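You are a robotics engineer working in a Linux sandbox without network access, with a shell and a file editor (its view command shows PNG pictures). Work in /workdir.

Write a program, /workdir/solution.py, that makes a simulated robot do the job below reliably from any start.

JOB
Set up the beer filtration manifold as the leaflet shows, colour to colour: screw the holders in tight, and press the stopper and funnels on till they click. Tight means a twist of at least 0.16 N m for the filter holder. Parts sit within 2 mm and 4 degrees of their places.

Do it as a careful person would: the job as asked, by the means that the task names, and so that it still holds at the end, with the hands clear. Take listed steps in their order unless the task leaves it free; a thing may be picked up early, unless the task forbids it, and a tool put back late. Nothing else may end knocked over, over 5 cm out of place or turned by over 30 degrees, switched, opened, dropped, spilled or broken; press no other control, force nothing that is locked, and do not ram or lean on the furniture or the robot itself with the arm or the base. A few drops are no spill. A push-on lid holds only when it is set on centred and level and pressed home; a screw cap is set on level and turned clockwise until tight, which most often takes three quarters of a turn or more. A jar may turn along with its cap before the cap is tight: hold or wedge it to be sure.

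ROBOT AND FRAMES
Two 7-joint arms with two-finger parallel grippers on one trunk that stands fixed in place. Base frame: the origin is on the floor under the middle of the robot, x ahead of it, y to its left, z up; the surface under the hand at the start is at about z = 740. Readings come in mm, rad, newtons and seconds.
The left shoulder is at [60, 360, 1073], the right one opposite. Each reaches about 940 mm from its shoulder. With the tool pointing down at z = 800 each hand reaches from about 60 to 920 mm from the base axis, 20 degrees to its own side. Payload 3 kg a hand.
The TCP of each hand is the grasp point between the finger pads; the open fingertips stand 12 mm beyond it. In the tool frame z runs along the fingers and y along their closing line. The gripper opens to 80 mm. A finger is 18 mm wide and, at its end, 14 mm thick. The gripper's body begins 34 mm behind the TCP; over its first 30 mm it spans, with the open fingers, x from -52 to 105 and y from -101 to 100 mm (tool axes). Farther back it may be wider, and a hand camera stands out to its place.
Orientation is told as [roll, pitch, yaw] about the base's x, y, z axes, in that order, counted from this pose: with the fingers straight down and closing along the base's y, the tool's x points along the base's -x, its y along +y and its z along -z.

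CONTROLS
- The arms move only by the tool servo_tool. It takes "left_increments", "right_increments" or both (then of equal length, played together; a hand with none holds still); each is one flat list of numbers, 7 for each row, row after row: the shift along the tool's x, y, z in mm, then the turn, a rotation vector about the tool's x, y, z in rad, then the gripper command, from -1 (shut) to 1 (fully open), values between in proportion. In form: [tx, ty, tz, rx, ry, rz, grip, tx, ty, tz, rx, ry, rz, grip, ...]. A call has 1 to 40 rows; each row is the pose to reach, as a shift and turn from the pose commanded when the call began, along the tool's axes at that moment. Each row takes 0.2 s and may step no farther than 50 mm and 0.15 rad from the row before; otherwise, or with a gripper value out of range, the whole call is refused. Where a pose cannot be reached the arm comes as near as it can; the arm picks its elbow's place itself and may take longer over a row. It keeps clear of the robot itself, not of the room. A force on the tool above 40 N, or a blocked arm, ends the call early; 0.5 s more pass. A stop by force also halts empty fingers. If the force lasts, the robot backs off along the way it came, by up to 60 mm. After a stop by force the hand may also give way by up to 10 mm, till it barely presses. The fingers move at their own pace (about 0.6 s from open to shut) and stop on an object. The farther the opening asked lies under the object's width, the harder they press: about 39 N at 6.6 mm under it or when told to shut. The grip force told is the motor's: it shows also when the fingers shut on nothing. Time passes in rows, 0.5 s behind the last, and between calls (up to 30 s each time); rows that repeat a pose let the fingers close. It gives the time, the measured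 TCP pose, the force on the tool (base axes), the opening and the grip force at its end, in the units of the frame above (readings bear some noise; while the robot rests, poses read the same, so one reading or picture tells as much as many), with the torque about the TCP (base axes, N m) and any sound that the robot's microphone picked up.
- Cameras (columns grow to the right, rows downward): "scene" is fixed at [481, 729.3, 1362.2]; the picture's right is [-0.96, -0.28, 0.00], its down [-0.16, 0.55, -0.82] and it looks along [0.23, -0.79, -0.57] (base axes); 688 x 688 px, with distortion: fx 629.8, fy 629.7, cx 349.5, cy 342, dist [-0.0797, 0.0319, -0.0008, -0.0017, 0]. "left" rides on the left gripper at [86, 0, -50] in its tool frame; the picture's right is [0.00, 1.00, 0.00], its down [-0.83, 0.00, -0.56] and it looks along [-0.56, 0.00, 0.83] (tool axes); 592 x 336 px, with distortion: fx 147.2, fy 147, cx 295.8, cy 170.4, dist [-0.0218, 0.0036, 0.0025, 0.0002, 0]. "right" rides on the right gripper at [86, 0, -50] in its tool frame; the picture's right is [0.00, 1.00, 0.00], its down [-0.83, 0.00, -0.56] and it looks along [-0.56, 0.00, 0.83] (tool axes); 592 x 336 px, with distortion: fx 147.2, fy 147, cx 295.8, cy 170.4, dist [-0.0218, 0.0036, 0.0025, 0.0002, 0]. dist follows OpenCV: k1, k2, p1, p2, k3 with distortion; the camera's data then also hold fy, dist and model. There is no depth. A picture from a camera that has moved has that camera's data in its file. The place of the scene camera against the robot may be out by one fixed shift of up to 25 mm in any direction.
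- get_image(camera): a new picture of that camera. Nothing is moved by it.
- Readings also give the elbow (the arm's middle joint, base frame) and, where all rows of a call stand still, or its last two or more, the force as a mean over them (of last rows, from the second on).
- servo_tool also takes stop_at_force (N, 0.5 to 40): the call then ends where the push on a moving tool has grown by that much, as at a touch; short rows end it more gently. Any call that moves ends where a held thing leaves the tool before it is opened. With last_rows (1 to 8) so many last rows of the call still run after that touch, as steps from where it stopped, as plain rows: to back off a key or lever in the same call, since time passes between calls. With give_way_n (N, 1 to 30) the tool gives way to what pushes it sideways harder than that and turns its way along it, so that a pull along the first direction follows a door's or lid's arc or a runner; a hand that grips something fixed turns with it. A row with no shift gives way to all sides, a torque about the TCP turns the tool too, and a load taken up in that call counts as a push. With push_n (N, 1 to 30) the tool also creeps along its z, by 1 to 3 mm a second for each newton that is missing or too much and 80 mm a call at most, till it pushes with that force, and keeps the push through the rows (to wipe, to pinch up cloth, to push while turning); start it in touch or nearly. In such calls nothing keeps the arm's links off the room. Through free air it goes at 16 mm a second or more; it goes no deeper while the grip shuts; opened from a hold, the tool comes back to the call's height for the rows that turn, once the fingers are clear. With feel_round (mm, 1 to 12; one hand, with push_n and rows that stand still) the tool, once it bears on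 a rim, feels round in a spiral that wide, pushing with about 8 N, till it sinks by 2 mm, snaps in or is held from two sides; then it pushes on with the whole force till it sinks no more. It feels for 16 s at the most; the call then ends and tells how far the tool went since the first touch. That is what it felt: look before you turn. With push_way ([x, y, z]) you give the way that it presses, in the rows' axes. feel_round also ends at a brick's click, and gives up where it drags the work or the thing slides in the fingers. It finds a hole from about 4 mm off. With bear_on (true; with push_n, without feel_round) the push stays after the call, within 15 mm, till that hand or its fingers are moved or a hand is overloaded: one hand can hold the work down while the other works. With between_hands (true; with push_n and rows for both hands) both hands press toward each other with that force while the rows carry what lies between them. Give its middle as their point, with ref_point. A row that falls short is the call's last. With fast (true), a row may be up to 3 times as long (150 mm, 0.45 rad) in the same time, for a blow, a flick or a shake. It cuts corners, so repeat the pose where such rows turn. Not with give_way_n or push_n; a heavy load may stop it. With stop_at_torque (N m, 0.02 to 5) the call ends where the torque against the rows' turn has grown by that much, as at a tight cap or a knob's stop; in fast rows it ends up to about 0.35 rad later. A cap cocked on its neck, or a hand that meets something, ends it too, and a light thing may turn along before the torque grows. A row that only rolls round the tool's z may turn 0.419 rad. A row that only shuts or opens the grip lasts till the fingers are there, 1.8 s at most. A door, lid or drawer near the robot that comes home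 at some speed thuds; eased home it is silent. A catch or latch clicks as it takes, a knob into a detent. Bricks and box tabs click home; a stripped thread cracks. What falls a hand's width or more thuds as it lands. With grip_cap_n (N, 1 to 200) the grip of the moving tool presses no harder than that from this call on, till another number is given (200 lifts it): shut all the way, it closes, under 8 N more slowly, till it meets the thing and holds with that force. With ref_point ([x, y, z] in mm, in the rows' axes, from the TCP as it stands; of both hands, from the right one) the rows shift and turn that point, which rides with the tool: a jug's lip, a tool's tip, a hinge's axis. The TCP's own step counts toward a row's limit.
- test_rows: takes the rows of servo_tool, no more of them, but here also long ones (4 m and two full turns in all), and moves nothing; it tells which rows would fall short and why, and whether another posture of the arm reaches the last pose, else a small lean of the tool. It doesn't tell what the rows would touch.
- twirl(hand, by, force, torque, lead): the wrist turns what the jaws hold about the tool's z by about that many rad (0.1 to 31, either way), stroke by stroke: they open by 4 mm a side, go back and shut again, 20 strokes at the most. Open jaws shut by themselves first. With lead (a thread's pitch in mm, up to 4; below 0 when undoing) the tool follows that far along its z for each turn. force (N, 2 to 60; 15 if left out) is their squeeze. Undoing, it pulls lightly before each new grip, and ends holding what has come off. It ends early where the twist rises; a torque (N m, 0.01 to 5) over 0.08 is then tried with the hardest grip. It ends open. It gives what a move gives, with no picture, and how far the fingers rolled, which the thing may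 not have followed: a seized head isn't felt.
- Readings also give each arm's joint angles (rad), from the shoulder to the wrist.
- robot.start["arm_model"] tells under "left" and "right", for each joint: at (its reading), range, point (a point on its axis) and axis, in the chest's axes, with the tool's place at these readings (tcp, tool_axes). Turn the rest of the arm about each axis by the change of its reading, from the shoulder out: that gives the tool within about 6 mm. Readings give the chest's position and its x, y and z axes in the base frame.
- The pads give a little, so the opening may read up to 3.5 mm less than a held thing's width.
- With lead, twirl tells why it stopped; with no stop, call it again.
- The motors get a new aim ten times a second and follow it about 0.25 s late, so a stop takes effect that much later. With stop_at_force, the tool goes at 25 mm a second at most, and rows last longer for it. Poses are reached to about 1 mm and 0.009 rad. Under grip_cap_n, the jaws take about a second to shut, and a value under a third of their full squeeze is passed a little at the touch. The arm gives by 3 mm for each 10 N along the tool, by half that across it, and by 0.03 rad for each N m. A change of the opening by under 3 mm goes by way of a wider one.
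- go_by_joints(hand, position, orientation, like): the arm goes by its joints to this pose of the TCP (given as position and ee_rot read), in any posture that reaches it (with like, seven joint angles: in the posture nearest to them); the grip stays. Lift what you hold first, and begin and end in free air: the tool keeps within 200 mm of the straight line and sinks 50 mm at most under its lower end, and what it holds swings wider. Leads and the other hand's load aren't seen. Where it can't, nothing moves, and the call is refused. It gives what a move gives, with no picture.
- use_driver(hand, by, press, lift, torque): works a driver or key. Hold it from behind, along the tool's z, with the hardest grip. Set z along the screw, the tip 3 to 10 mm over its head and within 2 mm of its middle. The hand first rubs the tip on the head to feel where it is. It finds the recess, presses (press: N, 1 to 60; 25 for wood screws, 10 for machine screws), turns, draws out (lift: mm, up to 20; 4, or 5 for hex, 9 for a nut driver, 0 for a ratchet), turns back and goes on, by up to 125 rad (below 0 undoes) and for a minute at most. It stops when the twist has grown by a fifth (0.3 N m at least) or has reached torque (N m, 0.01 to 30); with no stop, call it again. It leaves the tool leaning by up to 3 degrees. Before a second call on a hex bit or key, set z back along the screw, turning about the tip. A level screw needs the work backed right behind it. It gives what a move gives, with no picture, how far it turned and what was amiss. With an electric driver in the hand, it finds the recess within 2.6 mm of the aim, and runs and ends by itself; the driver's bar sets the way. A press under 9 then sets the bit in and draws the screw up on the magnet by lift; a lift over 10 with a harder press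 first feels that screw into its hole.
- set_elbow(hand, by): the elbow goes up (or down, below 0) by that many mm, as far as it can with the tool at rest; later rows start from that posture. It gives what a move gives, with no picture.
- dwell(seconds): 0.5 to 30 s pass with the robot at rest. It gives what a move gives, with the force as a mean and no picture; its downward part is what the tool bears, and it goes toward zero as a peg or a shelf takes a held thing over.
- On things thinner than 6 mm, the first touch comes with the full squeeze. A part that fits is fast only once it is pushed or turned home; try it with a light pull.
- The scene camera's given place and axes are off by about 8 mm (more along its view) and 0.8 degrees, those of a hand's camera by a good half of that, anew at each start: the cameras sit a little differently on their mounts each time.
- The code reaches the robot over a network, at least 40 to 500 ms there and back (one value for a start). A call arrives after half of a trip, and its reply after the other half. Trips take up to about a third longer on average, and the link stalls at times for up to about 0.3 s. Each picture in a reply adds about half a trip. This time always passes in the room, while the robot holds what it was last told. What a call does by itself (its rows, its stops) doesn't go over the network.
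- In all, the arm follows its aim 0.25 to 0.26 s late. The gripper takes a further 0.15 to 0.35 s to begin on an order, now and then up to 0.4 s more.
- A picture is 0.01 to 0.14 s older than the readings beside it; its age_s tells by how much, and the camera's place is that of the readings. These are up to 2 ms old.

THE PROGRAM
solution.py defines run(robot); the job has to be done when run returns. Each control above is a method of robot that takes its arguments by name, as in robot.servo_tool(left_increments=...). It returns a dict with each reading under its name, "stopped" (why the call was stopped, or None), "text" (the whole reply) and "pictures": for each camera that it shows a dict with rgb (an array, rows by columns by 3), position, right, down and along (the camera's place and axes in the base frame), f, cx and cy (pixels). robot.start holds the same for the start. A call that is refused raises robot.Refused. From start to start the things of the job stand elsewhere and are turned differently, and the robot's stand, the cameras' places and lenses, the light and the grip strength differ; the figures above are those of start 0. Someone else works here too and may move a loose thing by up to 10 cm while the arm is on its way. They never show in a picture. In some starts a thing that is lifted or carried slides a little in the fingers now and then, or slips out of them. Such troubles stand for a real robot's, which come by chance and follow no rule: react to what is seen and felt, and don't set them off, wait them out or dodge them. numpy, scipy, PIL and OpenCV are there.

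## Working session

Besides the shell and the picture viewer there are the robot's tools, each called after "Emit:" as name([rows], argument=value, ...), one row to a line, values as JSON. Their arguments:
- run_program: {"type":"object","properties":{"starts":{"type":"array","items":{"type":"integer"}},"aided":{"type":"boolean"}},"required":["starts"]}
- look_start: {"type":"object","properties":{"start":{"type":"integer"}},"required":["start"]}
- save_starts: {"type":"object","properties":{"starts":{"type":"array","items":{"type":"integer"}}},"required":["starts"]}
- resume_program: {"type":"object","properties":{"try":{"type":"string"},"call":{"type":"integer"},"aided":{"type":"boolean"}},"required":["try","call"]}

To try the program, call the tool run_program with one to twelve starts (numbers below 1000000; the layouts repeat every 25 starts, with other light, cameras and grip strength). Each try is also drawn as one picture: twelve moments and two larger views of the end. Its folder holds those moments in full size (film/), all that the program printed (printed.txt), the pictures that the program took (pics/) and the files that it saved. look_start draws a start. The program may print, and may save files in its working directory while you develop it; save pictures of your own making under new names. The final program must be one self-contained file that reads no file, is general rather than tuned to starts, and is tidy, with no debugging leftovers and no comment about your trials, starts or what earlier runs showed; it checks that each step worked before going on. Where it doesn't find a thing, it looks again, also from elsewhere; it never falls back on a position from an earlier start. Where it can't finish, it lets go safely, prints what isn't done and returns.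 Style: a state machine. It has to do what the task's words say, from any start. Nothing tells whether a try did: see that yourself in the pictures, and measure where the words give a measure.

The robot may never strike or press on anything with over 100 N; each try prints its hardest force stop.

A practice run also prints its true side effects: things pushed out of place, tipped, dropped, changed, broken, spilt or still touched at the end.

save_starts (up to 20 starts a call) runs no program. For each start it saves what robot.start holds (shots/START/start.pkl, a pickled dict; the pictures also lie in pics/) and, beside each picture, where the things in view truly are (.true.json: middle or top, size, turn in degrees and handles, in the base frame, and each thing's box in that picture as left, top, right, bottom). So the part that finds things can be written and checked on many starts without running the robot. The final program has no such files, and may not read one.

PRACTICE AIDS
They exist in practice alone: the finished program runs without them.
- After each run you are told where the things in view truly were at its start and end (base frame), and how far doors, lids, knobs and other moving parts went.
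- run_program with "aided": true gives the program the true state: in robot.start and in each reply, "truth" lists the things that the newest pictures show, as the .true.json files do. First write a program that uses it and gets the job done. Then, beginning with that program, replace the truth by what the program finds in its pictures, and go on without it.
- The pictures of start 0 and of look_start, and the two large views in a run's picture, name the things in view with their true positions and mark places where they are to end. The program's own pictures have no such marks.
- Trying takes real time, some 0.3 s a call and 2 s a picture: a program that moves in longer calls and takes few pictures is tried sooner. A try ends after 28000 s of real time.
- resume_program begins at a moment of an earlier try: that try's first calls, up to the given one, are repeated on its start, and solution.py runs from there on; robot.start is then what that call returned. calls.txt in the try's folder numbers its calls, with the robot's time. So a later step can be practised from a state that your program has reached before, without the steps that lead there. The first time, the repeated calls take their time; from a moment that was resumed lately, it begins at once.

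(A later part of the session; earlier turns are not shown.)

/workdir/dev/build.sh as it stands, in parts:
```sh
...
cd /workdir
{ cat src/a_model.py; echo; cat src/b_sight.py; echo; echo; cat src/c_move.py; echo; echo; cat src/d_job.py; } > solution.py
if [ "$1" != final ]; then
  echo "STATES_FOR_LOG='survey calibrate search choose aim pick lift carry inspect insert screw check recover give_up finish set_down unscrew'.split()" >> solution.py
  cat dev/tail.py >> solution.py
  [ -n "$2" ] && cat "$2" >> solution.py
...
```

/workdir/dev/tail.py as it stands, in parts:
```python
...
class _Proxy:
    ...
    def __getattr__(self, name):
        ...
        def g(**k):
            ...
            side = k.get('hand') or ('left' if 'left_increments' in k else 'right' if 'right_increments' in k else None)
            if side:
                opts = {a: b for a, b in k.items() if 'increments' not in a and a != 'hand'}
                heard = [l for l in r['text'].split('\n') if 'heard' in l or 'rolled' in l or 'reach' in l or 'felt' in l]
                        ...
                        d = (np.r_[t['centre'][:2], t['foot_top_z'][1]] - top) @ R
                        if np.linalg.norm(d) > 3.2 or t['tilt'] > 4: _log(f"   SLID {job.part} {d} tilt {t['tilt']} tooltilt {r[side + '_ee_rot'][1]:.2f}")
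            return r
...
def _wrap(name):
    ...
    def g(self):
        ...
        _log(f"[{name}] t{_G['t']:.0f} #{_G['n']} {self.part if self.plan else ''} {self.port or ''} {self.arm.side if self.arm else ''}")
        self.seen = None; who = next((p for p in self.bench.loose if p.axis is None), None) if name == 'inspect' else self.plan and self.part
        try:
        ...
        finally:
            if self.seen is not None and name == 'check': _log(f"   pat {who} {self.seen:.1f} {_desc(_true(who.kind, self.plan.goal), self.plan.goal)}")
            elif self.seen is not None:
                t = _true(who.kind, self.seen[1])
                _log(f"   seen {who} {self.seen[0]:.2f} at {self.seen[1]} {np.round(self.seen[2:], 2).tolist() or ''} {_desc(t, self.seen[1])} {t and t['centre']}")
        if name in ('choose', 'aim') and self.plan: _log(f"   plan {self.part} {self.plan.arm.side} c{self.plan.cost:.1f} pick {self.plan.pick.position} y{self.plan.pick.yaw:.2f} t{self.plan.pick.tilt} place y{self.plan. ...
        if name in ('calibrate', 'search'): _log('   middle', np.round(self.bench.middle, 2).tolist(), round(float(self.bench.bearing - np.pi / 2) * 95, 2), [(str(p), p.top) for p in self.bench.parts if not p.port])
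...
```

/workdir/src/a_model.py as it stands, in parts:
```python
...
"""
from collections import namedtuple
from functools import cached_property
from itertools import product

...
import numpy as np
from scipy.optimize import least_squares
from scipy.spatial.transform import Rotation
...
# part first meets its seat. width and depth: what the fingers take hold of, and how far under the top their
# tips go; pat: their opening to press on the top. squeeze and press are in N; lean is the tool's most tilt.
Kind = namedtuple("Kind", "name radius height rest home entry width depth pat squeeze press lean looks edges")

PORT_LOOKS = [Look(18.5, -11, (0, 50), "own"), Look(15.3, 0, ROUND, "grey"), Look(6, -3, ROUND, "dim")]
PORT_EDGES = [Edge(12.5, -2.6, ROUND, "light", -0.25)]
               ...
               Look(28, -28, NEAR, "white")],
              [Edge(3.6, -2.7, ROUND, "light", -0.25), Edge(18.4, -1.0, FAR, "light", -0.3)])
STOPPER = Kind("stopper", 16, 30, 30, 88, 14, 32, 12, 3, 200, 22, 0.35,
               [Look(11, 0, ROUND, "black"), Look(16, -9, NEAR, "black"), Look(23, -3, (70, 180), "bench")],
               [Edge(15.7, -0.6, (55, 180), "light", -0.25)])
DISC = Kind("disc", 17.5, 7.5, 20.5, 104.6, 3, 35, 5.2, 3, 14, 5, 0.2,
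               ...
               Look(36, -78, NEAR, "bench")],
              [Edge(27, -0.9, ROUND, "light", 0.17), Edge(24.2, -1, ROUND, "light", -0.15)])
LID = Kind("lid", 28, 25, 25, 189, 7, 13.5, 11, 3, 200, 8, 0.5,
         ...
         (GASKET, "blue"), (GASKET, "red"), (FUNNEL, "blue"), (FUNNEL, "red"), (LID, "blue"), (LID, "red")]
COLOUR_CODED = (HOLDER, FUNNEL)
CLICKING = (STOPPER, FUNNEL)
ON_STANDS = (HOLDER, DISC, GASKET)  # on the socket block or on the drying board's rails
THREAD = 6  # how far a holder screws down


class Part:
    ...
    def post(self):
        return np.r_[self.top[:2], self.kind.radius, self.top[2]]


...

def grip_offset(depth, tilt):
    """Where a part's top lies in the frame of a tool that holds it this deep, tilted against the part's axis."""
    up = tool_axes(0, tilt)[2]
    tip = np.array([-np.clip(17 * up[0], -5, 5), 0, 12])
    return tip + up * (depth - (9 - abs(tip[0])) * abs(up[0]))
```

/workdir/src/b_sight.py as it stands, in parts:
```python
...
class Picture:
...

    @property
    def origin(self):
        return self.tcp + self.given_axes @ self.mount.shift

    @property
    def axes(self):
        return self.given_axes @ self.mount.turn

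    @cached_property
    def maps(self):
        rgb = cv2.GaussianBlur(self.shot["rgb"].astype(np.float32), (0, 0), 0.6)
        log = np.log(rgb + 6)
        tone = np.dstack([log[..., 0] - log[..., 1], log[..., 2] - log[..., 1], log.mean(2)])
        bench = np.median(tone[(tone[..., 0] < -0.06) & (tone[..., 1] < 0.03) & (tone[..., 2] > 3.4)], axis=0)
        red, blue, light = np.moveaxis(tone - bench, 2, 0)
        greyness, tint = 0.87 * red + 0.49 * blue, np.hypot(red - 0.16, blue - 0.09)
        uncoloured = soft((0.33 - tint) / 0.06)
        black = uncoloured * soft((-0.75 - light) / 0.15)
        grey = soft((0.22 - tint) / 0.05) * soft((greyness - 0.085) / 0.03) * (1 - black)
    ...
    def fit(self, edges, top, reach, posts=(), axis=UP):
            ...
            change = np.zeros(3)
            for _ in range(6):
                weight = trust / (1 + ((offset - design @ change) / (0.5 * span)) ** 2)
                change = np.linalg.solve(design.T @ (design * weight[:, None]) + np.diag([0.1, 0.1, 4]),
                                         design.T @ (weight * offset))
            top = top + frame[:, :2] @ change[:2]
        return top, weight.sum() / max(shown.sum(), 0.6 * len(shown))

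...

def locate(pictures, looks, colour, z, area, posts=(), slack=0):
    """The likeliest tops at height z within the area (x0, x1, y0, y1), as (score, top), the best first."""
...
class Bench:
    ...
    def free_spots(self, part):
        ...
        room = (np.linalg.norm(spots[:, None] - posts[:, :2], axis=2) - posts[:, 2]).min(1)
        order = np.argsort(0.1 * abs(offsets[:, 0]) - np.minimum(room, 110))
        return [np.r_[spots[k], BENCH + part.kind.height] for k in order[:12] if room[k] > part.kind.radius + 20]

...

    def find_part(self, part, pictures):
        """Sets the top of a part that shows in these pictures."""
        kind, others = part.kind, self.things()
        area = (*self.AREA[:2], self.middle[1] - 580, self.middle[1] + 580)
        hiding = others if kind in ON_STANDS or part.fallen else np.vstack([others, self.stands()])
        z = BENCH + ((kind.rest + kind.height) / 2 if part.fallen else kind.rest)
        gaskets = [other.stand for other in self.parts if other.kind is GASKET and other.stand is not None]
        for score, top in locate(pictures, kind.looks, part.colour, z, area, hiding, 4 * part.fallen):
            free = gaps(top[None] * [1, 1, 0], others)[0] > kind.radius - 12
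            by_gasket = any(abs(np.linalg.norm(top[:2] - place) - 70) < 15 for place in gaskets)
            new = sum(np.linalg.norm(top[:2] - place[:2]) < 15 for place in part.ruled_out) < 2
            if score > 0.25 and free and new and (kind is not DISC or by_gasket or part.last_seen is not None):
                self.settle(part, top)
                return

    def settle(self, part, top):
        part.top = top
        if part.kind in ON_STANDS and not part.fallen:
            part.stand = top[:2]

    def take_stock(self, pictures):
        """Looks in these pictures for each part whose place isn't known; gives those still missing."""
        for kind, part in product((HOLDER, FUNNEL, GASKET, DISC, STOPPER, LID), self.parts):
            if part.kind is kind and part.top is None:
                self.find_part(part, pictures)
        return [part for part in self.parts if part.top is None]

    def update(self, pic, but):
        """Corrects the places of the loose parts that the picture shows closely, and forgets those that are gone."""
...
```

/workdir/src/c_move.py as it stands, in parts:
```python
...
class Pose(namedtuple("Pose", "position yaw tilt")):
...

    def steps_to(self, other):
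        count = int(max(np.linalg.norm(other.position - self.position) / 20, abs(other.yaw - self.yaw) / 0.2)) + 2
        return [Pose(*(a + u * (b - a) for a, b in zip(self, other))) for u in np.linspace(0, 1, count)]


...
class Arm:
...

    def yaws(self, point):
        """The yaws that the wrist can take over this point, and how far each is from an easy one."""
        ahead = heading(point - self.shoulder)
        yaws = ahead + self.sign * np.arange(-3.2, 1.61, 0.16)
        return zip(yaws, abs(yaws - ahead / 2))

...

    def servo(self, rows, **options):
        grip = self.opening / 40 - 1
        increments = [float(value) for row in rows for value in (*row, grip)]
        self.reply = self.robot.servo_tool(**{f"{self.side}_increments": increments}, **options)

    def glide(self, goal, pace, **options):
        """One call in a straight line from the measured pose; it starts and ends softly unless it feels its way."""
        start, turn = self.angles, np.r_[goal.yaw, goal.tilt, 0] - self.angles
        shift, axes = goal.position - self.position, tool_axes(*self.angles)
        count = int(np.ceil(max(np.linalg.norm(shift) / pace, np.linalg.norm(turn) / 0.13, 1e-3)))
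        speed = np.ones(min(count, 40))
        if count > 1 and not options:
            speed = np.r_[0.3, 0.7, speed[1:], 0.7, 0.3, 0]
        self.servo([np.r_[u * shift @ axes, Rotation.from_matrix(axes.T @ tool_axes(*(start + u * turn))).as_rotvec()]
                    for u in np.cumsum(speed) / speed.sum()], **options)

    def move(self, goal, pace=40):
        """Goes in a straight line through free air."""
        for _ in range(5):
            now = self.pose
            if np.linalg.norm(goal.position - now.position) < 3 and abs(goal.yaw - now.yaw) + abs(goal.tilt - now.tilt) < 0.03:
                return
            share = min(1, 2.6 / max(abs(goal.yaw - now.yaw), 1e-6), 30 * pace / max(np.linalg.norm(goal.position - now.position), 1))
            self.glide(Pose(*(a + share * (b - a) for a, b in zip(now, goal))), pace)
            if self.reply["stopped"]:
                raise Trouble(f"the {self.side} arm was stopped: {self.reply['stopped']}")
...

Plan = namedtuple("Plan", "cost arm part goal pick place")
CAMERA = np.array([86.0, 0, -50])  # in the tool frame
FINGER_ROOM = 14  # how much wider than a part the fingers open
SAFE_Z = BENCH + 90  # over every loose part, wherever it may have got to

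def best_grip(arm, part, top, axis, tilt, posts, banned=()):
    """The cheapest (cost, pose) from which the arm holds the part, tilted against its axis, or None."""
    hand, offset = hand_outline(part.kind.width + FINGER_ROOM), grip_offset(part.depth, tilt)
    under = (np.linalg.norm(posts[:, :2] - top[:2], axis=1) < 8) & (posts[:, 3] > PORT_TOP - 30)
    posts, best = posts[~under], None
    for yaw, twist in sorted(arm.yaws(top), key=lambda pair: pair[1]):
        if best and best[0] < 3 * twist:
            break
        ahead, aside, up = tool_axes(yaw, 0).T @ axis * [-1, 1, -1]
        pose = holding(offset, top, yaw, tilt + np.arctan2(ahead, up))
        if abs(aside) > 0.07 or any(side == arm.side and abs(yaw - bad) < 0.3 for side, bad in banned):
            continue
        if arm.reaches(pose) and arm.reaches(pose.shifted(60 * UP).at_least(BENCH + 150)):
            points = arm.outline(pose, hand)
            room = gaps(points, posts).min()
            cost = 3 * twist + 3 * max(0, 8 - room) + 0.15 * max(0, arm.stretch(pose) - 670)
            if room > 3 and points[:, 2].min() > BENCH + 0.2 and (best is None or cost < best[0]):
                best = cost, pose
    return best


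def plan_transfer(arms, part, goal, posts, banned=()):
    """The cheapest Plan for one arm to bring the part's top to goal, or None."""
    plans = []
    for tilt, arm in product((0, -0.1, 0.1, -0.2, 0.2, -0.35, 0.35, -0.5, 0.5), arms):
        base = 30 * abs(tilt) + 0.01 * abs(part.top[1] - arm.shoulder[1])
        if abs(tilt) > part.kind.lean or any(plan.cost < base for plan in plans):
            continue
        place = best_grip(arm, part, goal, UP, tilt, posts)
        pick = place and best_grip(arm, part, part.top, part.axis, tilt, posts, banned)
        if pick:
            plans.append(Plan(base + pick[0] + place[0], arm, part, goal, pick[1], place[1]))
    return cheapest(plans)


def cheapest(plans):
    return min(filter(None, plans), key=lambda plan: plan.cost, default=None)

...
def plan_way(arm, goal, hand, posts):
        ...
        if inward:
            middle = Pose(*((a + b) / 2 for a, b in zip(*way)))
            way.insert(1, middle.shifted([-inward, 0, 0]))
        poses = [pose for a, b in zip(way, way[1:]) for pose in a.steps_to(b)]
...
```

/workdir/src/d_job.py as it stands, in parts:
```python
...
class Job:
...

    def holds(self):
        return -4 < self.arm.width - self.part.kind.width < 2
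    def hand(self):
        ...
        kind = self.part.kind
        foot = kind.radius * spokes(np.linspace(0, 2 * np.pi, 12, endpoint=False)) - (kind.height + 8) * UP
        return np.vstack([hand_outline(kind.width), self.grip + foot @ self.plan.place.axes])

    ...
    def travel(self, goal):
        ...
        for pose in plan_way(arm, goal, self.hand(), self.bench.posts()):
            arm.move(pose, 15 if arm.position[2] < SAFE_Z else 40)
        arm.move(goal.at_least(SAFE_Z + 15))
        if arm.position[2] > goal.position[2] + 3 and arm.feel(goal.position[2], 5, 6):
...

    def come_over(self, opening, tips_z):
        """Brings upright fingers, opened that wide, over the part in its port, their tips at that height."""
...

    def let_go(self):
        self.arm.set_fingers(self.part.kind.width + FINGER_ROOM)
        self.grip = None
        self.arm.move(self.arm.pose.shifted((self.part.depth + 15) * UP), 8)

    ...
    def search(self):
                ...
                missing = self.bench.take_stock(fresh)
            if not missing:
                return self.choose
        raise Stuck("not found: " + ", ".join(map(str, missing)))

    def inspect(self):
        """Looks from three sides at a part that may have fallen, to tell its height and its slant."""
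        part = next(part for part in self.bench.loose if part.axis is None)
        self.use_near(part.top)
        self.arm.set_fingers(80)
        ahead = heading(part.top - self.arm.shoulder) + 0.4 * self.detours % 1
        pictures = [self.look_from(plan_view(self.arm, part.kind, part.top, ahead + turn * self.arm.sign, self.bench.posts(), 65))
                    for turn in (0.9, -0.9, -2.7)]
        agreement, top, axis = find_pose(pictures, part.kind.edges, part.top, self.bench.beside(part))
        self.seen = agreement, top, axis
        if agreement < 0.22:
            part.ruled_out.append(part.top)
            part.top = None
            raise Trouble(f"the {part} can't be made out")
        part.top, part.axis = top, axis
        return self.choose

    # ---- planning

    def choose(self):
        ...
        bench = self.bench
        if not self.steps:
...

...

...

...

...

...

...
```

```bash
cd /workdir && cp -r src dev/src_v2 && python - <<'E'
import re
def sub(s, a, b, n=1):
    assert s.count(a) >= 1, a
    return s.replace(a, b, n)

# ---------------- model
s = open('src/a_model.py').read()
s = sub(s, "from scipy.optimize import least_squares", "from scipy.optimize import differential_evolution, least_squares")
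s = sub(s, '''tips go; pat: their opening to press on the top. squeeze and press are in N; lean is the tool's most tilt.
Kind = namedtuple("Kind", "name radius height rest home entry width depth pat squeeze press lean looks edges")''',
'''tips go; pat: their opening to press on the top. squeeze and press are in N; lean is the tool's most tilt.
# A kind that can topple has a body: cylinders from the top down, each as (radius, lower end, colour).
Kind = namedtuple("Kind", "name radius height rest home entry width depth pat squeeze press lean looks edges body",
                  defaults=[None])''')
s = sub(s, '''Edge(18.4, -1.0, FAR, "light", -0.3)])''', '''Edge(18.4, -1.0, FAR, "light", -0.3)],
              [(22.5, -11, "grey"), (23, -28, "own"), (12, -46, "grey")])''')
s = sub(s, '''[Edge(15.7, -0.6, (55, 180), "light", -0.25)])''', '''[Edge(15.7, -0.6, (55, 180), "light", -0.25)],
               [(16, -16, "own"), (11, -30, "own")])''')
s = sub(s, '''Edge(24.2, -1, ROUND, "light", -0.15)])''', '''Edge(24.2, -1, ROUND, "light", -0.15)],
              [(26.5, -60, "grey"), (28, -78, "own")])''')
s = sub(s, '''    @property
    def depth(self):''', '''    @property
    def toppled(self):
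        return self.axis is not None and self.axis[2] < 0.8

    @property
    def upside_down(self):
        return self.toppled and self.axis[2] < -0.8

    @property
    def tilts(self):
        """The tilts of the tool against the part's axis that are worth trying, the best first."""
        if self.upside_down:
            return [-2.3, 2.6] if self.kind.height - self.depth < 34 else []
        sizes = np.arange(0.4, 1.25, 0.1) if self.toppled else [0, 0.1, 0.2, 0.35, 0.5]
        return [sign * size for size in sizes for sign in (-1, 1)[size == 0:] if self.toppled or size <= self.kind.lean]

    @property
    def depth(self):''')
s = sub(s, '''        return np.r_[self.top[:2], self.kind.radius, self.top[2]]
''', '''        if self.toppled:
            middle, size = self.top - self.axis * self.kind.height / 2, self.kind.radius + self.kind.height / 5
            return np.r_[middle[:2], size, middle[2] + size]
        return np.r_[self.top[:2], self.kind.radius, self.top[2]]
''')
s = sub(s, '''    up = tool_axes(0, tilt)[2]
    tip =''', '''    up = tool_axes(0, tilt)[2]
    if toppled:
        return 4 * UP + depth * up
    tip =''')
s = sub(s, "def grip_offset(depth, tilt):", "def grip_offset(depth, tilt, toppled):")
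open('src/a_model.py', 'w').write(s)

# ---------------- sight
s = open('src/b_sight.py').read()
s = sub(s, '''def locate(pictures''', '''def first_hits(body, origins, rays, tops, axes):
    """For each pose of a body and each ray, the index of the cylinder that the ray meets first, or -1."""
    start = origins - tops[:, None]
    height, climb = np.einsum("nrj,nj->nr", start, axes), axes @ rays.T + 1e-6
    a, b, c = 1.0001 - climb ** 2, (start * rays).sum(2) - height * climb, (start ** 2).sum(2) - height ** 2
    entries, upper = [np.full(a.shape, 1e5)], 0
    for radius, lower, _ in body:
        half = np.sqrt(np.maximum(b * b - a * (c - radius ** 2), 0))
        ends = (upper - height) / climb, (lower - height) / climb
        near, far = np.maximum((-b - half) / a, np.minimum(*ends)), np.minimum((half - b) / a, np.maximum(*ends))
        entries.append(np.where(near < far, near, np.inf))
        upper = lower
    return np.argmin(entries, 0) - 1


def fit_body(pictures, part, spot, posts):
    """The agreement, top and axis of a part near this spot that may lie any way up, told from its patches of colour."""
    body, height = part.kind.body, part.kind.height
    reach = 12 + 0.35 * height
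    grid = lattice(*2 * [np.linspace(-1, 1, 36) * (0.6 * height + reach)])
    seen = []
    for pic in pictures:
        points, veil = spot + grid @ upright_frame(unit(pic.origin - spot))[:, :2].T, pic.veil(posts)
        colours = [pic.sample(pic.maps[name] + veil, points) for name in (part.colour or "rubber", "grey")]
        seen.append(np.column_stack([np.tile(pic.origin, (len(points), 1)), unit(points - pic.origin), *colours]))
    seen = np.float32(np.vstack(seen))
    origins, rays, (own, grey) = (lambda rows: (rows[:, :3], rows[:, 3:6], rows[:, 6:].T))(seen[np.isfinite(seen).all(1)])
    rims = [(radius, z) for (radius, lower, _), (_, upper, _) in zip(body, [(0, 0, 0), *body]) for z in (upper, lower)]
    is_own, is_grey = (np.array([colour == name for *_, colour in body] + [False]) for name in ("own", "grey"))

    def pose(x, y, lift, bearing, slant):
        level = spokes(bearing) * np.sin(slant)[..., None]
        drop = (np.stack([np.sin(slant), -np.cos(slant)], -1) @ np.transpose(rims)).max(-1)
        top = np.stack([spot[0] + x, spot[1] + y, BENCH + lift + drop], -1) + level * height / 2
        return top, level + np.cos(slant)[..., None] * UP

    def cost(x):
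        hits = first_hits(body, origins, rays, *map(np.float32, pose(*x)))
        both = is_own[hits] @ own
        overlap = both / (is_own[hits].sum(1) + own.sum() - both + 5)
        return 0.01 * np.sqrt(x[2]) - overlap * (0.3 + 0.7 * (is_grey[hits] @ grey + 1) / (is_grey[hits].sum(1) + 1))

    fits = [differential_evolution(cost, [(-reach, reach), (-reach, reach), (0, 30), (-4, 4), slants], popsize=12, maxiter=45,
                                   tol=0, seed=0, polish=False, updating="deferred", vectorized=True)
            for slants in [(0, 0.8), (0.8, 2.3), (2.3, np.pi)]]
    best = min(fits, key=lambda fit: fit.fun)
    return -best.fun, *pose(*best.x)


def locate(pictures''')
a = s.index("    def find_part(self"); b = s.index("    def settle(self")
s = s[:a] + '''    def find_part(self, part, pictures):
        """Sets the top of a part that shows in these pictures."""
        kind, others = part.kind, self.things()
        area = (*self.AREA[:2], self.middle[1] - 580, self.middle[1] + 580)
        hiding = others if kind in ON_STANDS or part.fallen else np.vstack([others, self.stands()])
        z = BENCH + ((kind.rest + kind.height) / 2 if part.fallen else kind.rest)
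        found = locate(pictures, kind.looks, part.colour, z, area, hiding, 4 * part.fallen)
        if part.fallen and kind.body:
            found += locate(pictures, [Look(4, 0, ROUND, part.colour or "rubber")], None, BENCH + 25, area, hiding, 8)
        gaskets = [other.stand for other in self.parts if other.kind is GASKET and other.stand is not None]
        for score, top in found:
            free = gaps(top[None] * [1, 1, 0], others)[0] > (0 if part.fallen else kind.radius - 12)
            by_gasket = any(abs(np.linalg.norm(top[:2] - place) - 70) < 15 for place in gaskets)
            new = sum(np.linalg.norm(top[:2] - place[:2]) < 15 for place in part.ruled_out) < 2
            if score < 0.25 or not free or not new or (kind is DISC and not by_gasket and part.last_seen is None):
                continue
            if part.fallen and kind.body:
                nearest = sorted(pictures, key=lambda pic: np.linalg.norm(pic.origin - top))[:3]
                agreement, end, axis = fit_body(nearest, part, np.r_[top[:2], BENCH + 25], others)
                if agreement < (0.4 if axis[2] < 0.8 else 0.1):
                    part.ruled_out.append(top)
                    continue
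                top = end - axis * kind.height / 2
                top[2] += max(kind.radius, axis[2] * kind.height / 2)
            self.settle(part, top)
            return

''' + s[b:]
open('src/b_sight.py', 'w').write(s)
E
grep -n "toppled\|grip_offset" src/*.py | head -30
```

```text
src/a_model.py:98:    def toppled(self):
src/a_model.py:103:        return self.toppled and self.axis[2] < -0.8
src/a_model.py:110:        sizes = np.arange(0.4, 1.25, 0.1) if self.toppled else [0, 0.1, 0.2, 0.35, 0.5]
src/a_model.py:111:        return [sign * size for size in sizes for sign in (-1, 1)[size == 0:] if self.toppled or size <= self.kind.lean]
src/a_model.py:120:        if self.toppled:
src/a_model.py:194:def grip_offset(depth, tilt, toppled):
src/a_model.py:197:    if toppled:
src/c_move.py:182:    hand, offset = hand_outline(part.kind.width + FINGER_ROOM), grip_offset(part.depth, tilt)
```

```bash
cd /workdir && python - <<'E'
def sub(s, a, b, n=1):
    assert s.count(a) >= 1, a
    return s.replace(a, b, n)
s = open('src/b_sight.py').read()
s = sub(s, '''order = np.argsort(0.1 * abs(offsets[:, 0]) - np.minimum(room, 110))
        return [np.r_[spots[k], BENCH + part.kind.height] for k in order[:12] if room[k] > part.kind.radius + 20]''',
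'''order = np.argsort(0.1 * np.linalg.norm(spots - part.top[:2], axis=1) - np.minimum(room, 110))
        z = BENCH + (part.kind.radius if part.upside_down else part.kind.height)
        return [np.r_[spots[k], z] for k in order[:12] if room[k] > part.kind.radius + 20]''')
open('src/b_sight.py', 'w').write(s)

s = open('src/c_move.py').read()
s = sub(s, '''    def steps_to(self, other):
        count = int(max(np.linalg.norm(other.position - self.position) / 20, abs(other.yaw - self.yaw) / 0.2)) + 2
        return [Pose(*(a + u * (b - a) for a, b in zip(self, other))) for u in np.linspace(0, 1, count)]
''', '''    def toward(self, other, share):
        return Pose(*(a + share * (b - a) for a, b in zip(self, other)))

    def apart(self, other):
        """The distance and the angle to the other pose."""
        return np.linalg.norm(other.position - self.position), np.hypot(other.yaw - self.yaw, other.tilt - self.tilt)

    def steps_to(self, other):
        distance, angle = self.apart(other)
        return [self.toward(other, u) for u in np.linspace(0, 1, int(max(distance / 20, angle / 0.2)) + 2)]
''')
s = sub(s, '''    def yaws(self, point):
        """The yaws that the wrist can take over this point, and how far each is from an easy one."""
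        ahead = heading(point - self.shoulder)
        yaws = ahead + self.sign * np.arange(-3.2, 1.61, 0.16)
''', '''    def yaws(self, point, through=0.0):
        """The yaws that the wrist can take over this point, in steps through that one, and how far each is from an easy one."""
        ahead, yaws = heading(point - self.shoulder), through + np.pi / 20 * np.arange(-60, 61)
        yaws = yaws[abs(self.sign * (yaws - ahead) + 0.8) < 2.4]
''')
s = sub(s, '''    def servo(self, rows, **options):
        grip = self.opening / 40 - 1
        increments = [float(value) for row in rows for value in (*row, grip)]
        self.reply = self.robot.servo_tool(**{f"{self.side}_increments": increments}, **options)
''', '''    def increments(self, rows):
        return {f"{self.side}_increments": [float(value) for row in rows for value in (*row, self.opening / 40 - 1)]}

    def row(self, position, angles):
        """The shift and turn from the measured pose to this one."""
        axes = tool_axes(*self.angles)
        return np.r_[(position - self.position) @ axes, Rotation.from_matrix(axes.T @ tool_axes(*angles)).as_rotvec()]

    def manages(self, *poses):
        """Whether the joints really take the hand down to each of these poses in turn."""
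        way = [self.pose] + [pose.at_least(z) for pose in poses for z in (SAFE_Z + 70, 0, SAFE_Z + 70)]
        steps = [a.toward(b, u) for a, b in zip(way, way[1:]) for u in (0.25, 0.5, 0.75, 1)]
        reply = self.robot.test_rows(**self.increments(self.row(step.position, step[1:]) for step in steps))
        return not reply.get(f"{self.side} hand would fall short")

    def servo(self, rows, **options):
        self.reply = self.robot.servo_tool(**self.increments(rows), **options)
''')
s = sub(s, '''        shift, axes = goal.position - self.position, tool_axes(*self.angles)
''', '''        shift = goal.position - self.position
''')
s = sub(s, '''        self.servo([np.r_[u * shift @ axes, Rotation.from_matrix(axes.T @ tool_axes(*(start + u * turn))).as_rotvec()]
                    for u in np.cumsum(speed) / speed.sum()], **options)
''', '''        self.servo([self.row(self.position + u * shift, start + u * turn) for u in np.cumsum(speed) / speed.sum()])
''')
s = sub(s, '''    def glide(self, goal, pace, **options):
        """One call in a straight line from the measured pose; it starts and ends softly unless it feels its way."""''',
'''    def glide(self, goal, pace):
        """One call in a straight line from the measured pose, with a soft start and end."""''')
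s = sub(s, '''        speed = np.ones(min(count, 40))
        if count > 1 and not options:
            speed = np.r_[0.3, 0.7, speed[1:], 0.7, 0.3, 0]
''', '''        speed = np.r_[0.3, 0.7, np.ones(count - 1), 0.7, 0.3, 0] if count > 1 else np.ones(1)
''')
s = sub(s, '''        for _ in range(5):
            now = self.pose
            if np.linalg.norm(goal.position - now.position) < 3 and abs(goal.yaw - now.yaw) + abs(goal.tilt - now.tilt) < 0.03:
                return
            share = min(1, 2.6 / max(abs(goal.yaw - now.yaw), 1e-6), 30 * pace / max(np.linalg.norm(goal.position - now.position), 1))
            self.glide(Pose(*(a + share * (b - a) for a, b in zip(now, goal))), pace)
''', '''        for _ in range(6):
            distance, angle = self.pose.apart(goal)
            if distance < 3 and angle < 0.025:
                return
            self.glide(self.pose.toward(goal, 1 / max(1, angle / 2.6, distance / (34 * pace))), pace)
''')
a = s.index("def best_grip("); b = s.index("def cheapest(")
s = s[:a] + '''def best_grip(arm, part, top, axis, tilt, posts, banned=()):
    """The cheapest (cost, pose) from which the arm holds the part, tilted against its axis, or None."""
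    hand, offset = hand_outline(part.kind.width + FINGER_ROOM), grip_offset(part.depth, tilt, part.toppled)
    under = (np.linalg.norm(posts[:, :2] - top[:2], axis=1) < 8) & (posts[:, 3] > PORT_TOP - 30)
    posts, best = posts[~under], None
    for yaw, twist in sorted(arm.yaws(top, heading(axis)), key=lambda pair: pair[1]):
        if best and best[0] < 3 * twist:
            break
        ahead, aside, up = tool_axes(yaw, 0).T @ axis * [-1, 1, -1]
        pose = holding(offset, top, yaw, np.angle(np.exp(1j * tilt) * (up + 1j * ahead)))
        if abs(aside) > 0.07 or abs(pose.tilt) > 1.25 or any(side == arm.side and abs(yaw - bad) < 0.3 for side, bad in banned):
            continue
        if arm.reaches(pose) and arm.reaches(pose.shifted(60 * UP).at_least(BENCH + 150)):
            points = arm.outline(pose, hand)
            room = gaps(points, posts).min()
            cost = 3 * twist + 3 * max(0, 8 - room) + 0.15 * max(0, arm.stretch(pose) - 670)
            if room > 3 and points[:, 2].min() > BENCH + (1.5 if part.toppled else 0.2) and (best is None or cost < best[0]):
                best = cost, pose
    return best


def plan_transfer(arms, part, goal, posts, banned=(), tilts=None):
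    """The cheapest Plan for one arm to bring the part's top to goal, upright or else on its side; or None."""
    plans = []
    for tilt, arm in product(tilts or part.tilts, arms):
        distance = 0.01 * abs(part.top[1] - arm.shoulder[1])
        if any(plan.cost < 30 * abs(tilt) + distance for plan in plans):
            continue
        place = best_grip(arm, part, goal, ON_SIDE if part.upside_down else UP, tilt, posts)
        pick = place and best_grip(arm, part, part.top, part.axis, tilt, posts, banned)
        if pick:
            cost = 30 * max(abs(pick[1].tilt), abs(place[1].tilt)) + distance + pick[0] + place[0]
            plans.append(Plan(cost, arm, part, goal, tilt, pick[1], place[1]))
    return cheapest(plans)


''' + s[b:]
s = sub(s, '"cost arm part goal pick place")', '"cost arm part goal tilt pick place")')
s = sub(s, '''FINGER_ROOM = 14''', '''ON_SIDE = np.array([0.98, 0, -0.2])  # the axis at which a part that was upside down is put back
FINGER_ROOM = 14''')
s = sub(s, '''            middle = Pose(*((a + b) / 2 for a, b in zip(*way)))
            way.insert(1, middle.shifted([-inward, 0, 0]))''', '''            way.insert(1, way[0].toward(way[1], 0.5).shifted([-inward, 0, 0]))''')
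open('src/c_move.py', 'w').write(s)

s = open('src/d_job.py').read()
s = sub(s, '''        foot = kind.radius * spokes(np.linspace(0, 2 * np.pi, 12, endpoint=False)) - (kind.height + 8) * UP
        return np.vstack([hand_outline(kind.width), self.grip + foot @ self.plan.place.axes])''',
'''        rim = kind.radius * spokes(np.linspace(0, 2 * np.pi, 12, endpoint=False))
        ends = np.vstack([rim, rim - (kind.height + 8) * UP])
        return np.vstack([hand_outline(kind.width), self.grip + ends @ tool_axes(0, self.plan.tilt)])''')
s = sub(s, '''            arm.move(pose, 15 if arm.position[2] < SAFE_Z else 40)
        arm.move(goal.at_least(SAFE_Z + 15))''', '''            arm.move(pose, 15 if arm.position[2] < SAFE_Z or self.grip is not None else 40)
        arm.move(goal.at_least(SAFE_Z + 15), 40 if self.grip is None else 15)''')
a = s.index("    def come_over("); b = s.index("    def let_go(")
s = s[:a] + '''    def come_over(self, part, opening, tips_z):
        """Brings upright fingers, opened that wide, over a part in its port, their tips at that height."""
        posts = self.bench.posts(without=[part])
        for arm in sorted(self.arms, key=lambda arm: arm is not self.arm):
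            grip = best_grip(arm, part, part.top, UP, 0.0, posts)
            if grip:
                self.use(arm)
                arm.set_fingers(opening)
                pose = grip[1]._replace(position=np.r_[part.top[:2], tips_z + 12])
                self.travel(pose)
                arm.align(pose)
                return
        raise Stuck(f"no hand gets over the {part.port} port")

    def twirl(self, holder, by):
        """Takes hold of a holder in its port and turns it on its thread; tells whether it came tight."""
        top = holder.top[2] + THREAD
        self.come_over(holder, HOLDER.width + FINGER_ROOM, top + 12)
        arm = self.arm
        if arm.feel(top - HOLDER.depth + 12, 2, 5):
            raise Trouble(f"the fingers met something round the {holder}")
        options = {"torque": TIGHT, "lead": 3} if by > 0 else {"torque": 2 * TIGHT, "lead": -3}
        arm.reply = self.robot.twirl(hand=arm.side, by=by, force=20, **options)
        arm.opening, tight = arm.width, "torque asked for" in (arm.reply["stopped"] or "")
        self.let_go(holder)
        return tight

''' + s[b:]
s = sub(s, '''    def let_go(self):
        self.arm.set_fingers(self.part.kind.width + FINGER_ROOM)
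        self.grip = None
        self.arm.move(self.arm.pose.shifted((self.part.depth + 15) * UP), 8)''', '''    def let_go(self, part):
        self.arm.set_fingers(part.kind.width + FINGER_ROOM)
        self.grip = None
        self.arm.move(self.arm.pose.shifted((part.depth + 15) * UP), 8)''')
s = sub(s, '''            if not missing:
                return self.choose
        raise Stuck("not found: " + ", ".join(map(str, missing)))''', '''            if not missing:
                return self.choose
        for part in missing:
            part.doubt()
        missing = self.bench.take_stock(fresh)
        if missing:
            raise Stuck("not found: " + ", ".join(map(str, missing)))
        return self.choose''')
a = s.index("    def inspect("); b = s.index("    # ---- planning")
s = s[:a] + '''    def inspect(self):
        """Looks from three sides at a part that may have fallen, to tell how it lies."""
        part = next(part for part in self.bench.loose if part.axis is None)
        kind, top, posts = part.kind, part.top, self.bench.beside(part)
        self.use_near(top)
        self.arm.set_fingers(80)
        ahead = heading(top - self.arm.shoulder) + 0.4 * self.detours % 1
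        pictures = [self.look_from(plan_view(self.arm, kind, top, ahead + turn * self.arm.sign, self.bench.posts(), 80))
                    for turn in (0.9, -0.9, -2.7)]
        agreement, axis = 0, UP
        if kind.body and top[2] < PORT_TOP + 15:
            agreement, top, axis = fit_body(pictures, part, top - 0.5 * kind.height * UP, posts)
            agreement, axis = agreement - 0.15, -UP if axis[2] < -0.96 else axis
        if axis[2] > 0.8:
            agreement, top, axis = find_pose(pictures, kind.edges, top, posts)
            agreement *= top[2] > BENCH + kind.height - 3
        self.seen = agreement, top, axis
        if agreement < 0.22:
            part.ruled_out.append(part.top)
            part.top = None
            raise Trouble(f"the {part} can't be made out")
        part.top, part.axis = top, axis
        return self.choose

''' + s[b:]
s = sub(s, '''        kind, self.port = self.steps[0]
        goal = bench.over(self.port, BENCH + kind.home)
''', '''        if any(part.toppled for part in bench.parts):
            return self.choose_turn
        if self.fitted:
            return self.screw if self.fitted.kind is HOLDER else self.check
        kind, self.port = self.steps[0]
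        goal = bench.over(self.port, BENCH + kind.home)
''')
s = sub(s, '''    def shut_in(self):''', '''    def choose_turn(self):
        """Plans to stand a toppled part up on the bench; one that is upside down is first laid on its side."""
        part = next(part for part in self.bench.parts if part.toppled)
        posts, spots = self.bench.posts([part]), self.bench.free_spots(part)[::2]
        for arm in sorted(self.arms, key=lambda arm: abs(part.top[1] - arm.shoulder[1])):
            plans = [plan_transfer([arm], part, spot, posts, self.banned, [tilt]) for spot, tilt in product(spots, part.tilts)]
            for plan in sorted(filter(None, plans), key=lambda plan: plan.cost):
                self.use(arm)
                if arm.manages(plan.pick, plan.place):
                    self.plan, self.port = plan, None
                    return self.pick
        if not self.banned:
            raise Stuck(f"there is no way to stand the {part} up")
        self.banned = []
        return self.choose_turn

    def shut_in(self):''')
s = sub(s, '''    def holds(self):''', '''    @property
    def fitted(self):
        """The part that has been set in for the present step, or None."""
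        return next((part for part in self.bench.parts if (part.kind, part.port) == self.steps[0]), None)

    def holds(self):''')
s = sub(s, '''in_view = pic.likeness(''', '''in_view = not part.toppled and pic.likeness(''')
s = sub(s, '''            if not self.holds():
                break
''', '''            if not self.holds() or arm.position[2] > PORT_TOP:
                break
''')
a = s.index("    def set_down("); b = s.index("def run(robot)")
s = s[:a] + '''    def set_down(self):
        """Stands the part on the bench."""
        part, (_, yaw, tilt) = self.part, self.plan.place
        self.arm.press(holding(self.grip, self.plan.goal, yaw, tilt).position[2], 4)
        self.let_go(part)
        part.top, part.fallen = self.plan.goal, part.kind in ON_STANDS
        if part.toppled:
            part.doubt()
        else:
            part.axis = UP
        return self.choose

    def insert(self):
        """Sets the part into its seat and presses it down."""
        arm, part, kind, (_, yaw, tilt) = self.arm, self.part, self.part.kind, self.plan.place
        seat = holding(self.grip, self.plan.goal + THREAD * (kind is HOLDER) * UP, yaw, tilt)
        arm.align(seat)
        if not arm.feel(seat.position[2] + kind.entry + 4, 2, 4):
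            arm.align(seat)
        clicked = arm.press(seat.position[2], kind.press)
        high = arm.position[2] - seat.position[2] > 2.5
        if self.holds() and not clicked and (kind in CLICKING or kind is HOLDER and high):
            arm.feel_round(kind.press)
        self.let_go(part)
        part.top, part.axis, part.port = self.plan.goal, UP, self.port
        return self.choose

    def screw(self):
        """Turns the holder clockwise until it is tight."""
        holder = self.fitted
        if not self.twirl(holder, 20):
            holder.doubt()
            raise Trouble(f"the {holder} doesn't get tight")
        return self.check

    def unscrew(self):
        """Backs out a holder that has jammed on its thread, to set it in afresh."""
        holder = self.fitted
        self.twirl(holder, -14)
        holder.doubt()
        raise Trouble(f"the {holder} came tight too high")

    def check(self):
        """Presses on the part with the fingertips, which beds it down and tells whether it sits at its height."""
        part = self.fitted
        kind, top = part.kind, part.top[2]
        self.come_over(part, kind.pat, top + 16)
        self.arm.press(top + 12, kind.press)
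        error = self.arm.position[2] - 12 - top
        self.seen = error
        self.arm.move(self.arm.pose.at_least(top + 32), 8)
        if -2.5 < error < 1.4:
            self.steps.pop(0)
            self.banned, self.detours = [], 0
            return self.choose
        if error > 0 and kind is HOLDER:
            return self.unscrew
        if error < 0:
            part.lose()
        part.doubt()
        raise Trouble(f"the {part} sits {error:+.1f} mm off its height")

    # ---- troubles and the end

    def recover(self):
        """Gets the hand clear and notes what is no longer sure, to try the step again."""
        arm, bench = self.arm, self.bench
        if arm is None:
            return self.survey
        stopped = arm.reply["stopped"]
        arm.rest()
        if self.grip is not None and self.holds():
            arm.feel(arm.position[2] + 20, 4, 15)
            return self.carry
        if stopped and not self.pictures:
            for part in bench.loose:
                if part.top is not None and np.linalg.norm((part.top - arm.position)[:2]) < 150:
                    part.lose()
        if self.grip is not None:
            self.note_drop()
        arm.set_fingers(min(80, arm.width + 8))
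        arm.move(arm.pose.shifted(20 * UP).at_least(SAFE_Z + 15), 10)
        return self.calibrate if self.pictures else self.choose

    def note_drop(self):
        """The part has left the fingers: it may be in its seat or on the bench, and may have upset what lies loose in a port."""
        part, spot, self.grip = self.part, self.arm.position, None
        part.doubt()
        part.last_seen = spot
        if self.port and np.linalg.norm((spot - self.plan.goal)[:2]) < 20:
            part.top, part.axis, part.port = self.plan.goal, UP, self.port
        uppermost = {port: kind for kind, port in STEPS if (kind, port) not in self.steps}
        self.steps[:0] = [(kind, port) for port, kind in uppermost.items()
                          if kind in LAID_ON and np.linalg.norm((self.bench.over(port, 0) - spot)[:2]) < 110 and not part.port]

    def give_up(self):
        """Puts back what the hand holds, takes the hand away and tells what isn't done."""
        with suppress(Trouble, self.robot.Refused):
            if self.grip is not None and self.holds():
                with suppress(Trouble):
                    self.travel(self.plan.pick.shifted(20 * UP))
                self.arm.feel(self.plan.pick.position[2], 2, 4)
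                self.let_go(self.part)
            self.grip = None
            if self.arm and self.bench.middle is not None:
                self.travel(self.arm.park)
        print("Not done: " + ", ".join(f"{kind.name} at the {port} port" for kind, port in self.steps))

    def finish(self):
        """Takes the hand away."""
        self.travel(self.arm.park)
        print("The manifold is set up.")


''' + s[b:]
open('src/d_job.py', 'w').write(s)

s = open('src/a_model.py').read()
s = sub(s, "from collections import namedtuple\n", "from collections import namedtuple\nfrom contextlib import suppress\n")
s = sub(s, "CLICKING = (STOPPER, FUNNEL)\n", "CLICKING = (STOPPER, FUNNEL)\nLAID_ON = (DISC, GASKET, LID)  # held by their weight alone\n")
s = sub(s, "THREAD = 6  # how far a holder screws down\n", "THREAD = 6  # how far a holder screws down\nTIGHT = 0.24  # N m\n")
open('src/a_model.py', 'w').write(s)

s = open('dev/tail.py').read()
s = sub(s, "if name == 'inspect' else self.plan and self.part", "if name == 'inspect' else self.fitted if name == 'check' else self.plan and self.part; _top0 = who and who.top")
s = sub(s, "{_desc(_true(who.kind, self.plan.goal), self.plan.goal)}", "{_desc(_true(who.kind, _top0), _top0)}")
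s = sub(s, "if name in ('choose', 'aim') and self.plan:", "if name in ('choose', 'aim', 'choose_turn') and self.plan and nxt.__name__ in ('aim', 'pick'):")
s = sub(s, '''t{self.plan.pick.tilt} place y{self.plan.place.yaw:.2f}")''', '''t{self.plan.pick.tilt:.2f} place {self.plan.place.position} y{self.plan.place.yaw:.2f} t{self.plan.place.tilt:.2f}")''')
s = sub(s, "            if side:\n", "            if name == 'test_rows': _log('   test', r['text'][:150], repr(r.get(side + ' hand would fall short'))[:40])\n            elif side:\n")
s = sub(s, "if np.linalg.norm(d) > 3.2 or t['tilt'] > 4:", "if not job.part.toppled and (np.linalg.norm(d) > 3.2 or t['tilt'] > 4):")
s = sub(s, "{t and t['centre']}\")", "{t and t['centre']} cd {t and self.seen[1] - (self.seen[2] if len(self.seen) > 2 else UP) * who.kind.height / 2 - t['centre']}\")")
open('dev/tail.py', 'w').write(s)
s = open('dev/build.sh').read()
s = sub(s, "set_down unscrew", "set_down unscrew choose_turn drag")
open('dev/build.sh', 'w').write(s)
E
cat > dev/p_drop.py <<'E'
# dev patch: drop parts on purpose after the lift, with a random side step
_rng = np.random.default_rng(int(time.time() * 1000) % 100000)
_lift0 = Job.lift; _dropped = []
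def _lift(self):
    nxt = _lift0(self)
    key = (self.steps[0][0].name, self.steps[0][1])
    if self.port and self.part.kind.name in DROP and _dropped.count(key) < DROP[self.part.kind.name]:
        _dropped.append(key); a = self.arm
        a.move(a.pose.shifted(np.r_[0, 0, _rng.uniform(*DZ)]), 15)
        d = (self.plan.goal - a.position) * [1, 1, 0]
        a.move(a.pose.shifted(d * _rng.uniform(*ALONG) + np.r_[_rng.uniform(-1, 1, 2) * SIDE, 0]), 15)
        a.set_fingers(self.part.kind.width + 8); a.set_fingers(0); a.reply['stopped'] = 'drop'
        t = _true(self.part.kind, a.position)
        _log('   DROPPED', self.part, a.position, t and (t['centre'], t['tilt'])); raise Trouble('dropped on purpose')
    return nxt
_lift.__name__ = 'lift'; Job.lift = _lift
E
cat dev/p_drop.py > dev/p_cur.py; echo "DROP = {'holder': 1, 'stopper': 1, 'funnel': 1}; SIDE = 5; DZ = (75, 85); ALONG = (0.2, 0.5)" >> dev/p_cur.py; dev/build.sh dev dev/p_cur.py; cd dev; sed -n 1,30p u3.py
```

```text
1471 solution.py
import sys,time,pickle,copy
from ds import *
src=''.join(open('/workdir/src/'+f).read() for f in('a_model.py','b_sight.py','c_move.py'))
exec(compile(src,'src','exec'))
np.set_printoptions(precision=2,suppress=True,linewidth=200)
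NM={'filter holder':'holder','filter funnel':'funnel','funnel lid':'lid','rubber stopper':'stopper','sintered disc':'disc','gasket ring':'gasket'}
class Rb: start=pickle.load(open('/workdir/shots/0/start.pkl','rb'))
def world(i):
    B=Bench(); B.middle=np.array(M[i],float); B.bearing=np.pi/2; T=layout(i)
    for k in (HOLDER,STOPPER,DISC,GASKET,FUNNEL,LID):
        ts=sorted([t for t in T if NM.get(t['name'])==k.name],key=lambda t:-t['centre'][1])
        for p,t in zip([p for p in B.parts if p.kind is k],ts):
            p.top=np.array([*t['centre'][:2],BENCH+k.rest])
            if k in ON_STANDS: p.stand=p.top[:2]
    L=[t for t in T if 'leaflet' in t['name']]
    return B,L
if __name__=='__main__':
  arms=[Arm(Rb,'left'),Arm(Rb,'right')]
  for i in range(25):
    B,L=world(i); out=[]; t0=time.time()
    if i<3: print(L)
    for p,(k,c) in zip(B.parts,STEPS):
        if p.top is None: out.append('?'); continue
        g=B.over(c,BENCH+k.home); pl=plan_transfer(arms,p,g,B.posts([p]))
        if pl is None: out.append(f'**{k.name} NONE**')
        elif pl.pick.tilt or pl.cost>12: out.append(f'{k.name}:{pl.arm.side[0]} t{pl.pick.tilt} y{pl.pick.yaw:.1f} c{pl.cost:.0f}')
        p.top=g; p.port=c
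    print(i,'%.1fs'%(time.time()-t0),*out,sep=' | ')
```

```bash
cd /workdir && python - <<'E'
def sub(s, a, b, n=1):
    assert s.count(a) >= 1, a
    return s.replace(a, b, n)
s = open('src/d_job.py').read()
s = sub(s, '''        self.let_go(part)
        part.top, part.axis, part.port = self.plan.goal, UP, self.port
        return self.choose''', '''        part.top, part.axis, part.port = self.plan.goal, UP, self.port
        self.let_go(part)
        return self.choose''')
s = sub(s, '''        self.let_go(part)
        part.top, part.fallen = self.plan.goal, part.kind in ON_STANDS
        if part.toppled:
            part.doubt()
        else:
            part.axis = UP
        return self.choose''', '''        part.top = self.plan.goal
        if part.fallen or part.kind in ON_STANDS:
            part.doubt()
        self.let_go(part)
        return self.choose''')
s = sub(s, '''        holder = self.fitted
        if not self.twirl(holder, 20):
            holder.doubt()
            raise Trouble(f"the {holder} doesn't get tight")
        return self.check
''', '''        return self.check if any(self.twirl(self.fitted, 15) for _ in range(2)) else self.unscrew
''')
s = sub(s, '''has jammed on its thread''', '''hasn't gone down its thread''')
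s = sub(s, '''came tight too high''', '''didn't screw home''')
open('src/d_job.py', 'w').write(s)
s = open('src/b_sight.py').read()
s = sub(s, '''        for kind, part in product((HOLDER, FUNNEL, GASKET, DISC, STOPPER, LID), self.parts):
            if part.kind is kind and part.top is None:
''', '''        for part in sorted(self.parts, key=lambda part: (part.fallen, PLAINEST_FIRST.index(part.kind))):
            if part.top is None:
''')
open('src/b_sight.py', 'w').write(s)
s = open('src/a_model.py').read()
s = sub(s, "COLOUR_CODED =", "PLAINEST_FIRST = (HOLDER, FUNNEL, GASKET, DISC, STOPPER, LID)\nCOLOUR_CODED =")
open('src/a_model.py', 'w').write(s)
E
dev/build.sh dev dev/p_cur.py
```

```text
1466 solution.py
```

Emit:
run_program(starts=[3,4], aided=true)

```text
start 3: the program ran to its end; ended at 398 s after 196 calls; force stops 0; side effects: none; picture: runs/021_start3/film.png
truly, at the start (base frame, mm): sintered disc middle [738.0, -247.0, 757.0], turned -123.0 degrees; gasket ring middle [679.0, -209.0, 755.0], turned -123.0 degrees; funnel lid middle [313.0, -51.0, 752.0], turned 147.0 degrees; sintered disc middle [692.0, -318.0, 757.0], turned -123.0 degrees; gasket ring middle [633.0, -280.0, 755.0], turned -123.0 degrees; funnel lid middle [464.0, -264.0, 752.0], turned -163.0 degrees; filter holder middle [662.0, 343.0, 769.0], turned -106.0 degrees; filter funnel middle [459.0, 360.0, 779.0], turned 19.0 degrees; filter holder middle [637.0, 257.0, 769.0], turned -106.0 degrees; filter funnel middle [623.0, -52.0, 779.0], turned -55.0 degrees; rubber stopper middle [668.0, 151.0, 755.0], turned -21.0 degrees; drying board middle [685.0, -264.0, 746.0], turned -123.0 degrees; socket block middle [650.0, 300.0, 752.0], turned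 -106.0 degrees
truly, at the end (base frame, mm): sintered disc middle [738.0, -247.0, 757.0], turned -123.0 degrees; gasket ring middle [679.0, -209.0, 755.0], turned -123.0 degrees; funnel lid middle [313.0, -51.0, 752.0], turned 147.0 degrees; sintered disc middle [692.0, -318.0, 757.0], turned -123.0 degrees; gasket ring middle [633.0, -280.0, 755.0], turned -123.0 degrees; funnel lid middle [464.0, -264.0, 752.0], turned -163.0 degrees; filter holder middle [356.0, 221.0, 761.0], turned 82.0 degrees; filter funnel middle [459.0, 360.0, 779.0], turned 19.0 degrees; filter holder middle [637.0, 257.0, 769.0], turned -106.0 degrees; filter funnel middle [623.0, -52.0, 779.0], turned -55.0 degrees; rubber stopper middle [668.0, 151.0, 755.0], turned -21.0 degrees; air filter middle [415.0, 645.0, 769.0], turned -90.0 degrees; stirrer motor middle [530.0, 670.0, 778.0], turned -90.0 degrees; hose plug middle [356.0, -658.0, 748.0], turned 0.0 degrees; air filter middle [415.0, 700.0, 769.0], turned -90.0 degrees; socket block middle [650.0, 300.0, 752.0], turned -106.0 degrees
lift: dropped on purpose
inspect: the blue holder can't be made out
inspect: the blue holder can't be made out
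inspect: the blue holder can't be made out
there is no way to bring the holder to the blue port
Not done: holder at the blue port, holder at the red port, stopper at the black port, disc at the blue port, disc at the red port, gasket at the blue port, gasket at the red port, funnel at the blue port, funnel at the red port, lid at the blue port, lid at the red port

start 4: the program ran to its end; ended at 211 s after 118 calls; force stops 0; side effects: none; picture: runs/021_start4/film.png
truly, at the start (base frame, mm): sintered disc middle [715.0, -195.0, 757.0], turned -82.0 degrees; gasket ring middle [646.0, -205.0, 755.0], turned -82.0 degrees; funnel lid middle [522.0, -104.0, 752.0], turned 71.0 degrees; sintered disc middle [727.0, -279.0, 757.0], turned -82.0 degrees; gasket ring middle [658.0, -288.0, 755.0], turned -82.0 degrees; funnel lid middle [406.0, -165.0, 752.0], turned -112.0 degrees; filter holder middle [559.0, 302.0, 769.0], turned -122.0 degrees; filter funnel middle [673.0, 127.0, 779.0], turned -4.0 degrees; filter holder middle [511.0, 226.0, 769.0], turned -122.0 degrees; filter funnel middle [476.0, 12.0, 779.0], turned 7.0 degrees; rubber stopper middle [444.0, -62.0, 755.0], turned -104.0 degrees; socket block middle [535.0, 264.0, 752.0], turned -122.0 degrees; drying board middle [687.0, -242.0, 746.0], turned -82.0 degrees
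truly, at the end (base frame, mm): sintered disc middle [715.0, -195.0, 757.0], turned -82.0 degrees; gasket ring middle [646.0, -205.0, 755.0], turned -82.0 degrees; funnel lid middle [522.0, -104.0, 752.0], turned 71.0 degrees; sintered disc middle [727.0, -279.0, 757.0], turned -82.0 degrees; gasket ring middle [658.0, -288.0, 755.0], turned -82.0 degrees; funnel lid middle [406.0, -165.0, 752.0], turned -112.0 degrees; filter holder middle [610.0, 280.0, 760.0], turned -89.0 degrees; filter funnel middle [673.0, 127.0, 779.0], turned -4.0 degrees; filter holder middle [511.0, 226.0, 769.0], turned -122.0 degrees; filter funnel middle [476.0, 12.0, 779.0], turned 7.0 degrees; rubber stopper middle [444.0, -62.0, 755.0], turned -104.0 degrees; socket block middle [535.0, 264.0, 752.0], turned -122.0 degrees; hose plug middle [406.0, -608.0, 748.0], turned 0.0 degrees; manifold leaflet middle [891.0, 130.0, 873.0], turned -81.0 degrees; hose plug middle [466.0, -648.0, 748.0], turned 0.0 degrees; drying board middle [687.0, -242.0, 746.0], turned -82.0 degrees
lift: dropped on purpose
Traceback (most recent call last):
  File "solution.py", line 1445, in run
    job.run()
    ~~~~~~~^^
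  File "solution.py", line 933, in run
    state = state() if self.detours <= self.MOST_DETOURS else self.give_up()
            ~~~~~^^
  File "solution.py", line 1425, in g
    nxt = f(self)
  File "solution.py", line 1141, in choose_turn
    plans = [plan_transfer([arm], part, spot, posts, self.banned, [tilt]) for spot, tilt in product(spots, part.tilts)]
                                                                                                           ^^^^^^^^^^
  File "solution.py", line 115, in tilts
    return [sign * size for size in sizes for sign in (-1, 1)[size == 0:] if self.toppled or size <= self.kind.lean]
                                                      ~~~~~~~^^^^^^^^^^^^
TypeError: slice indices must be integers or None or have an __index__ method
```

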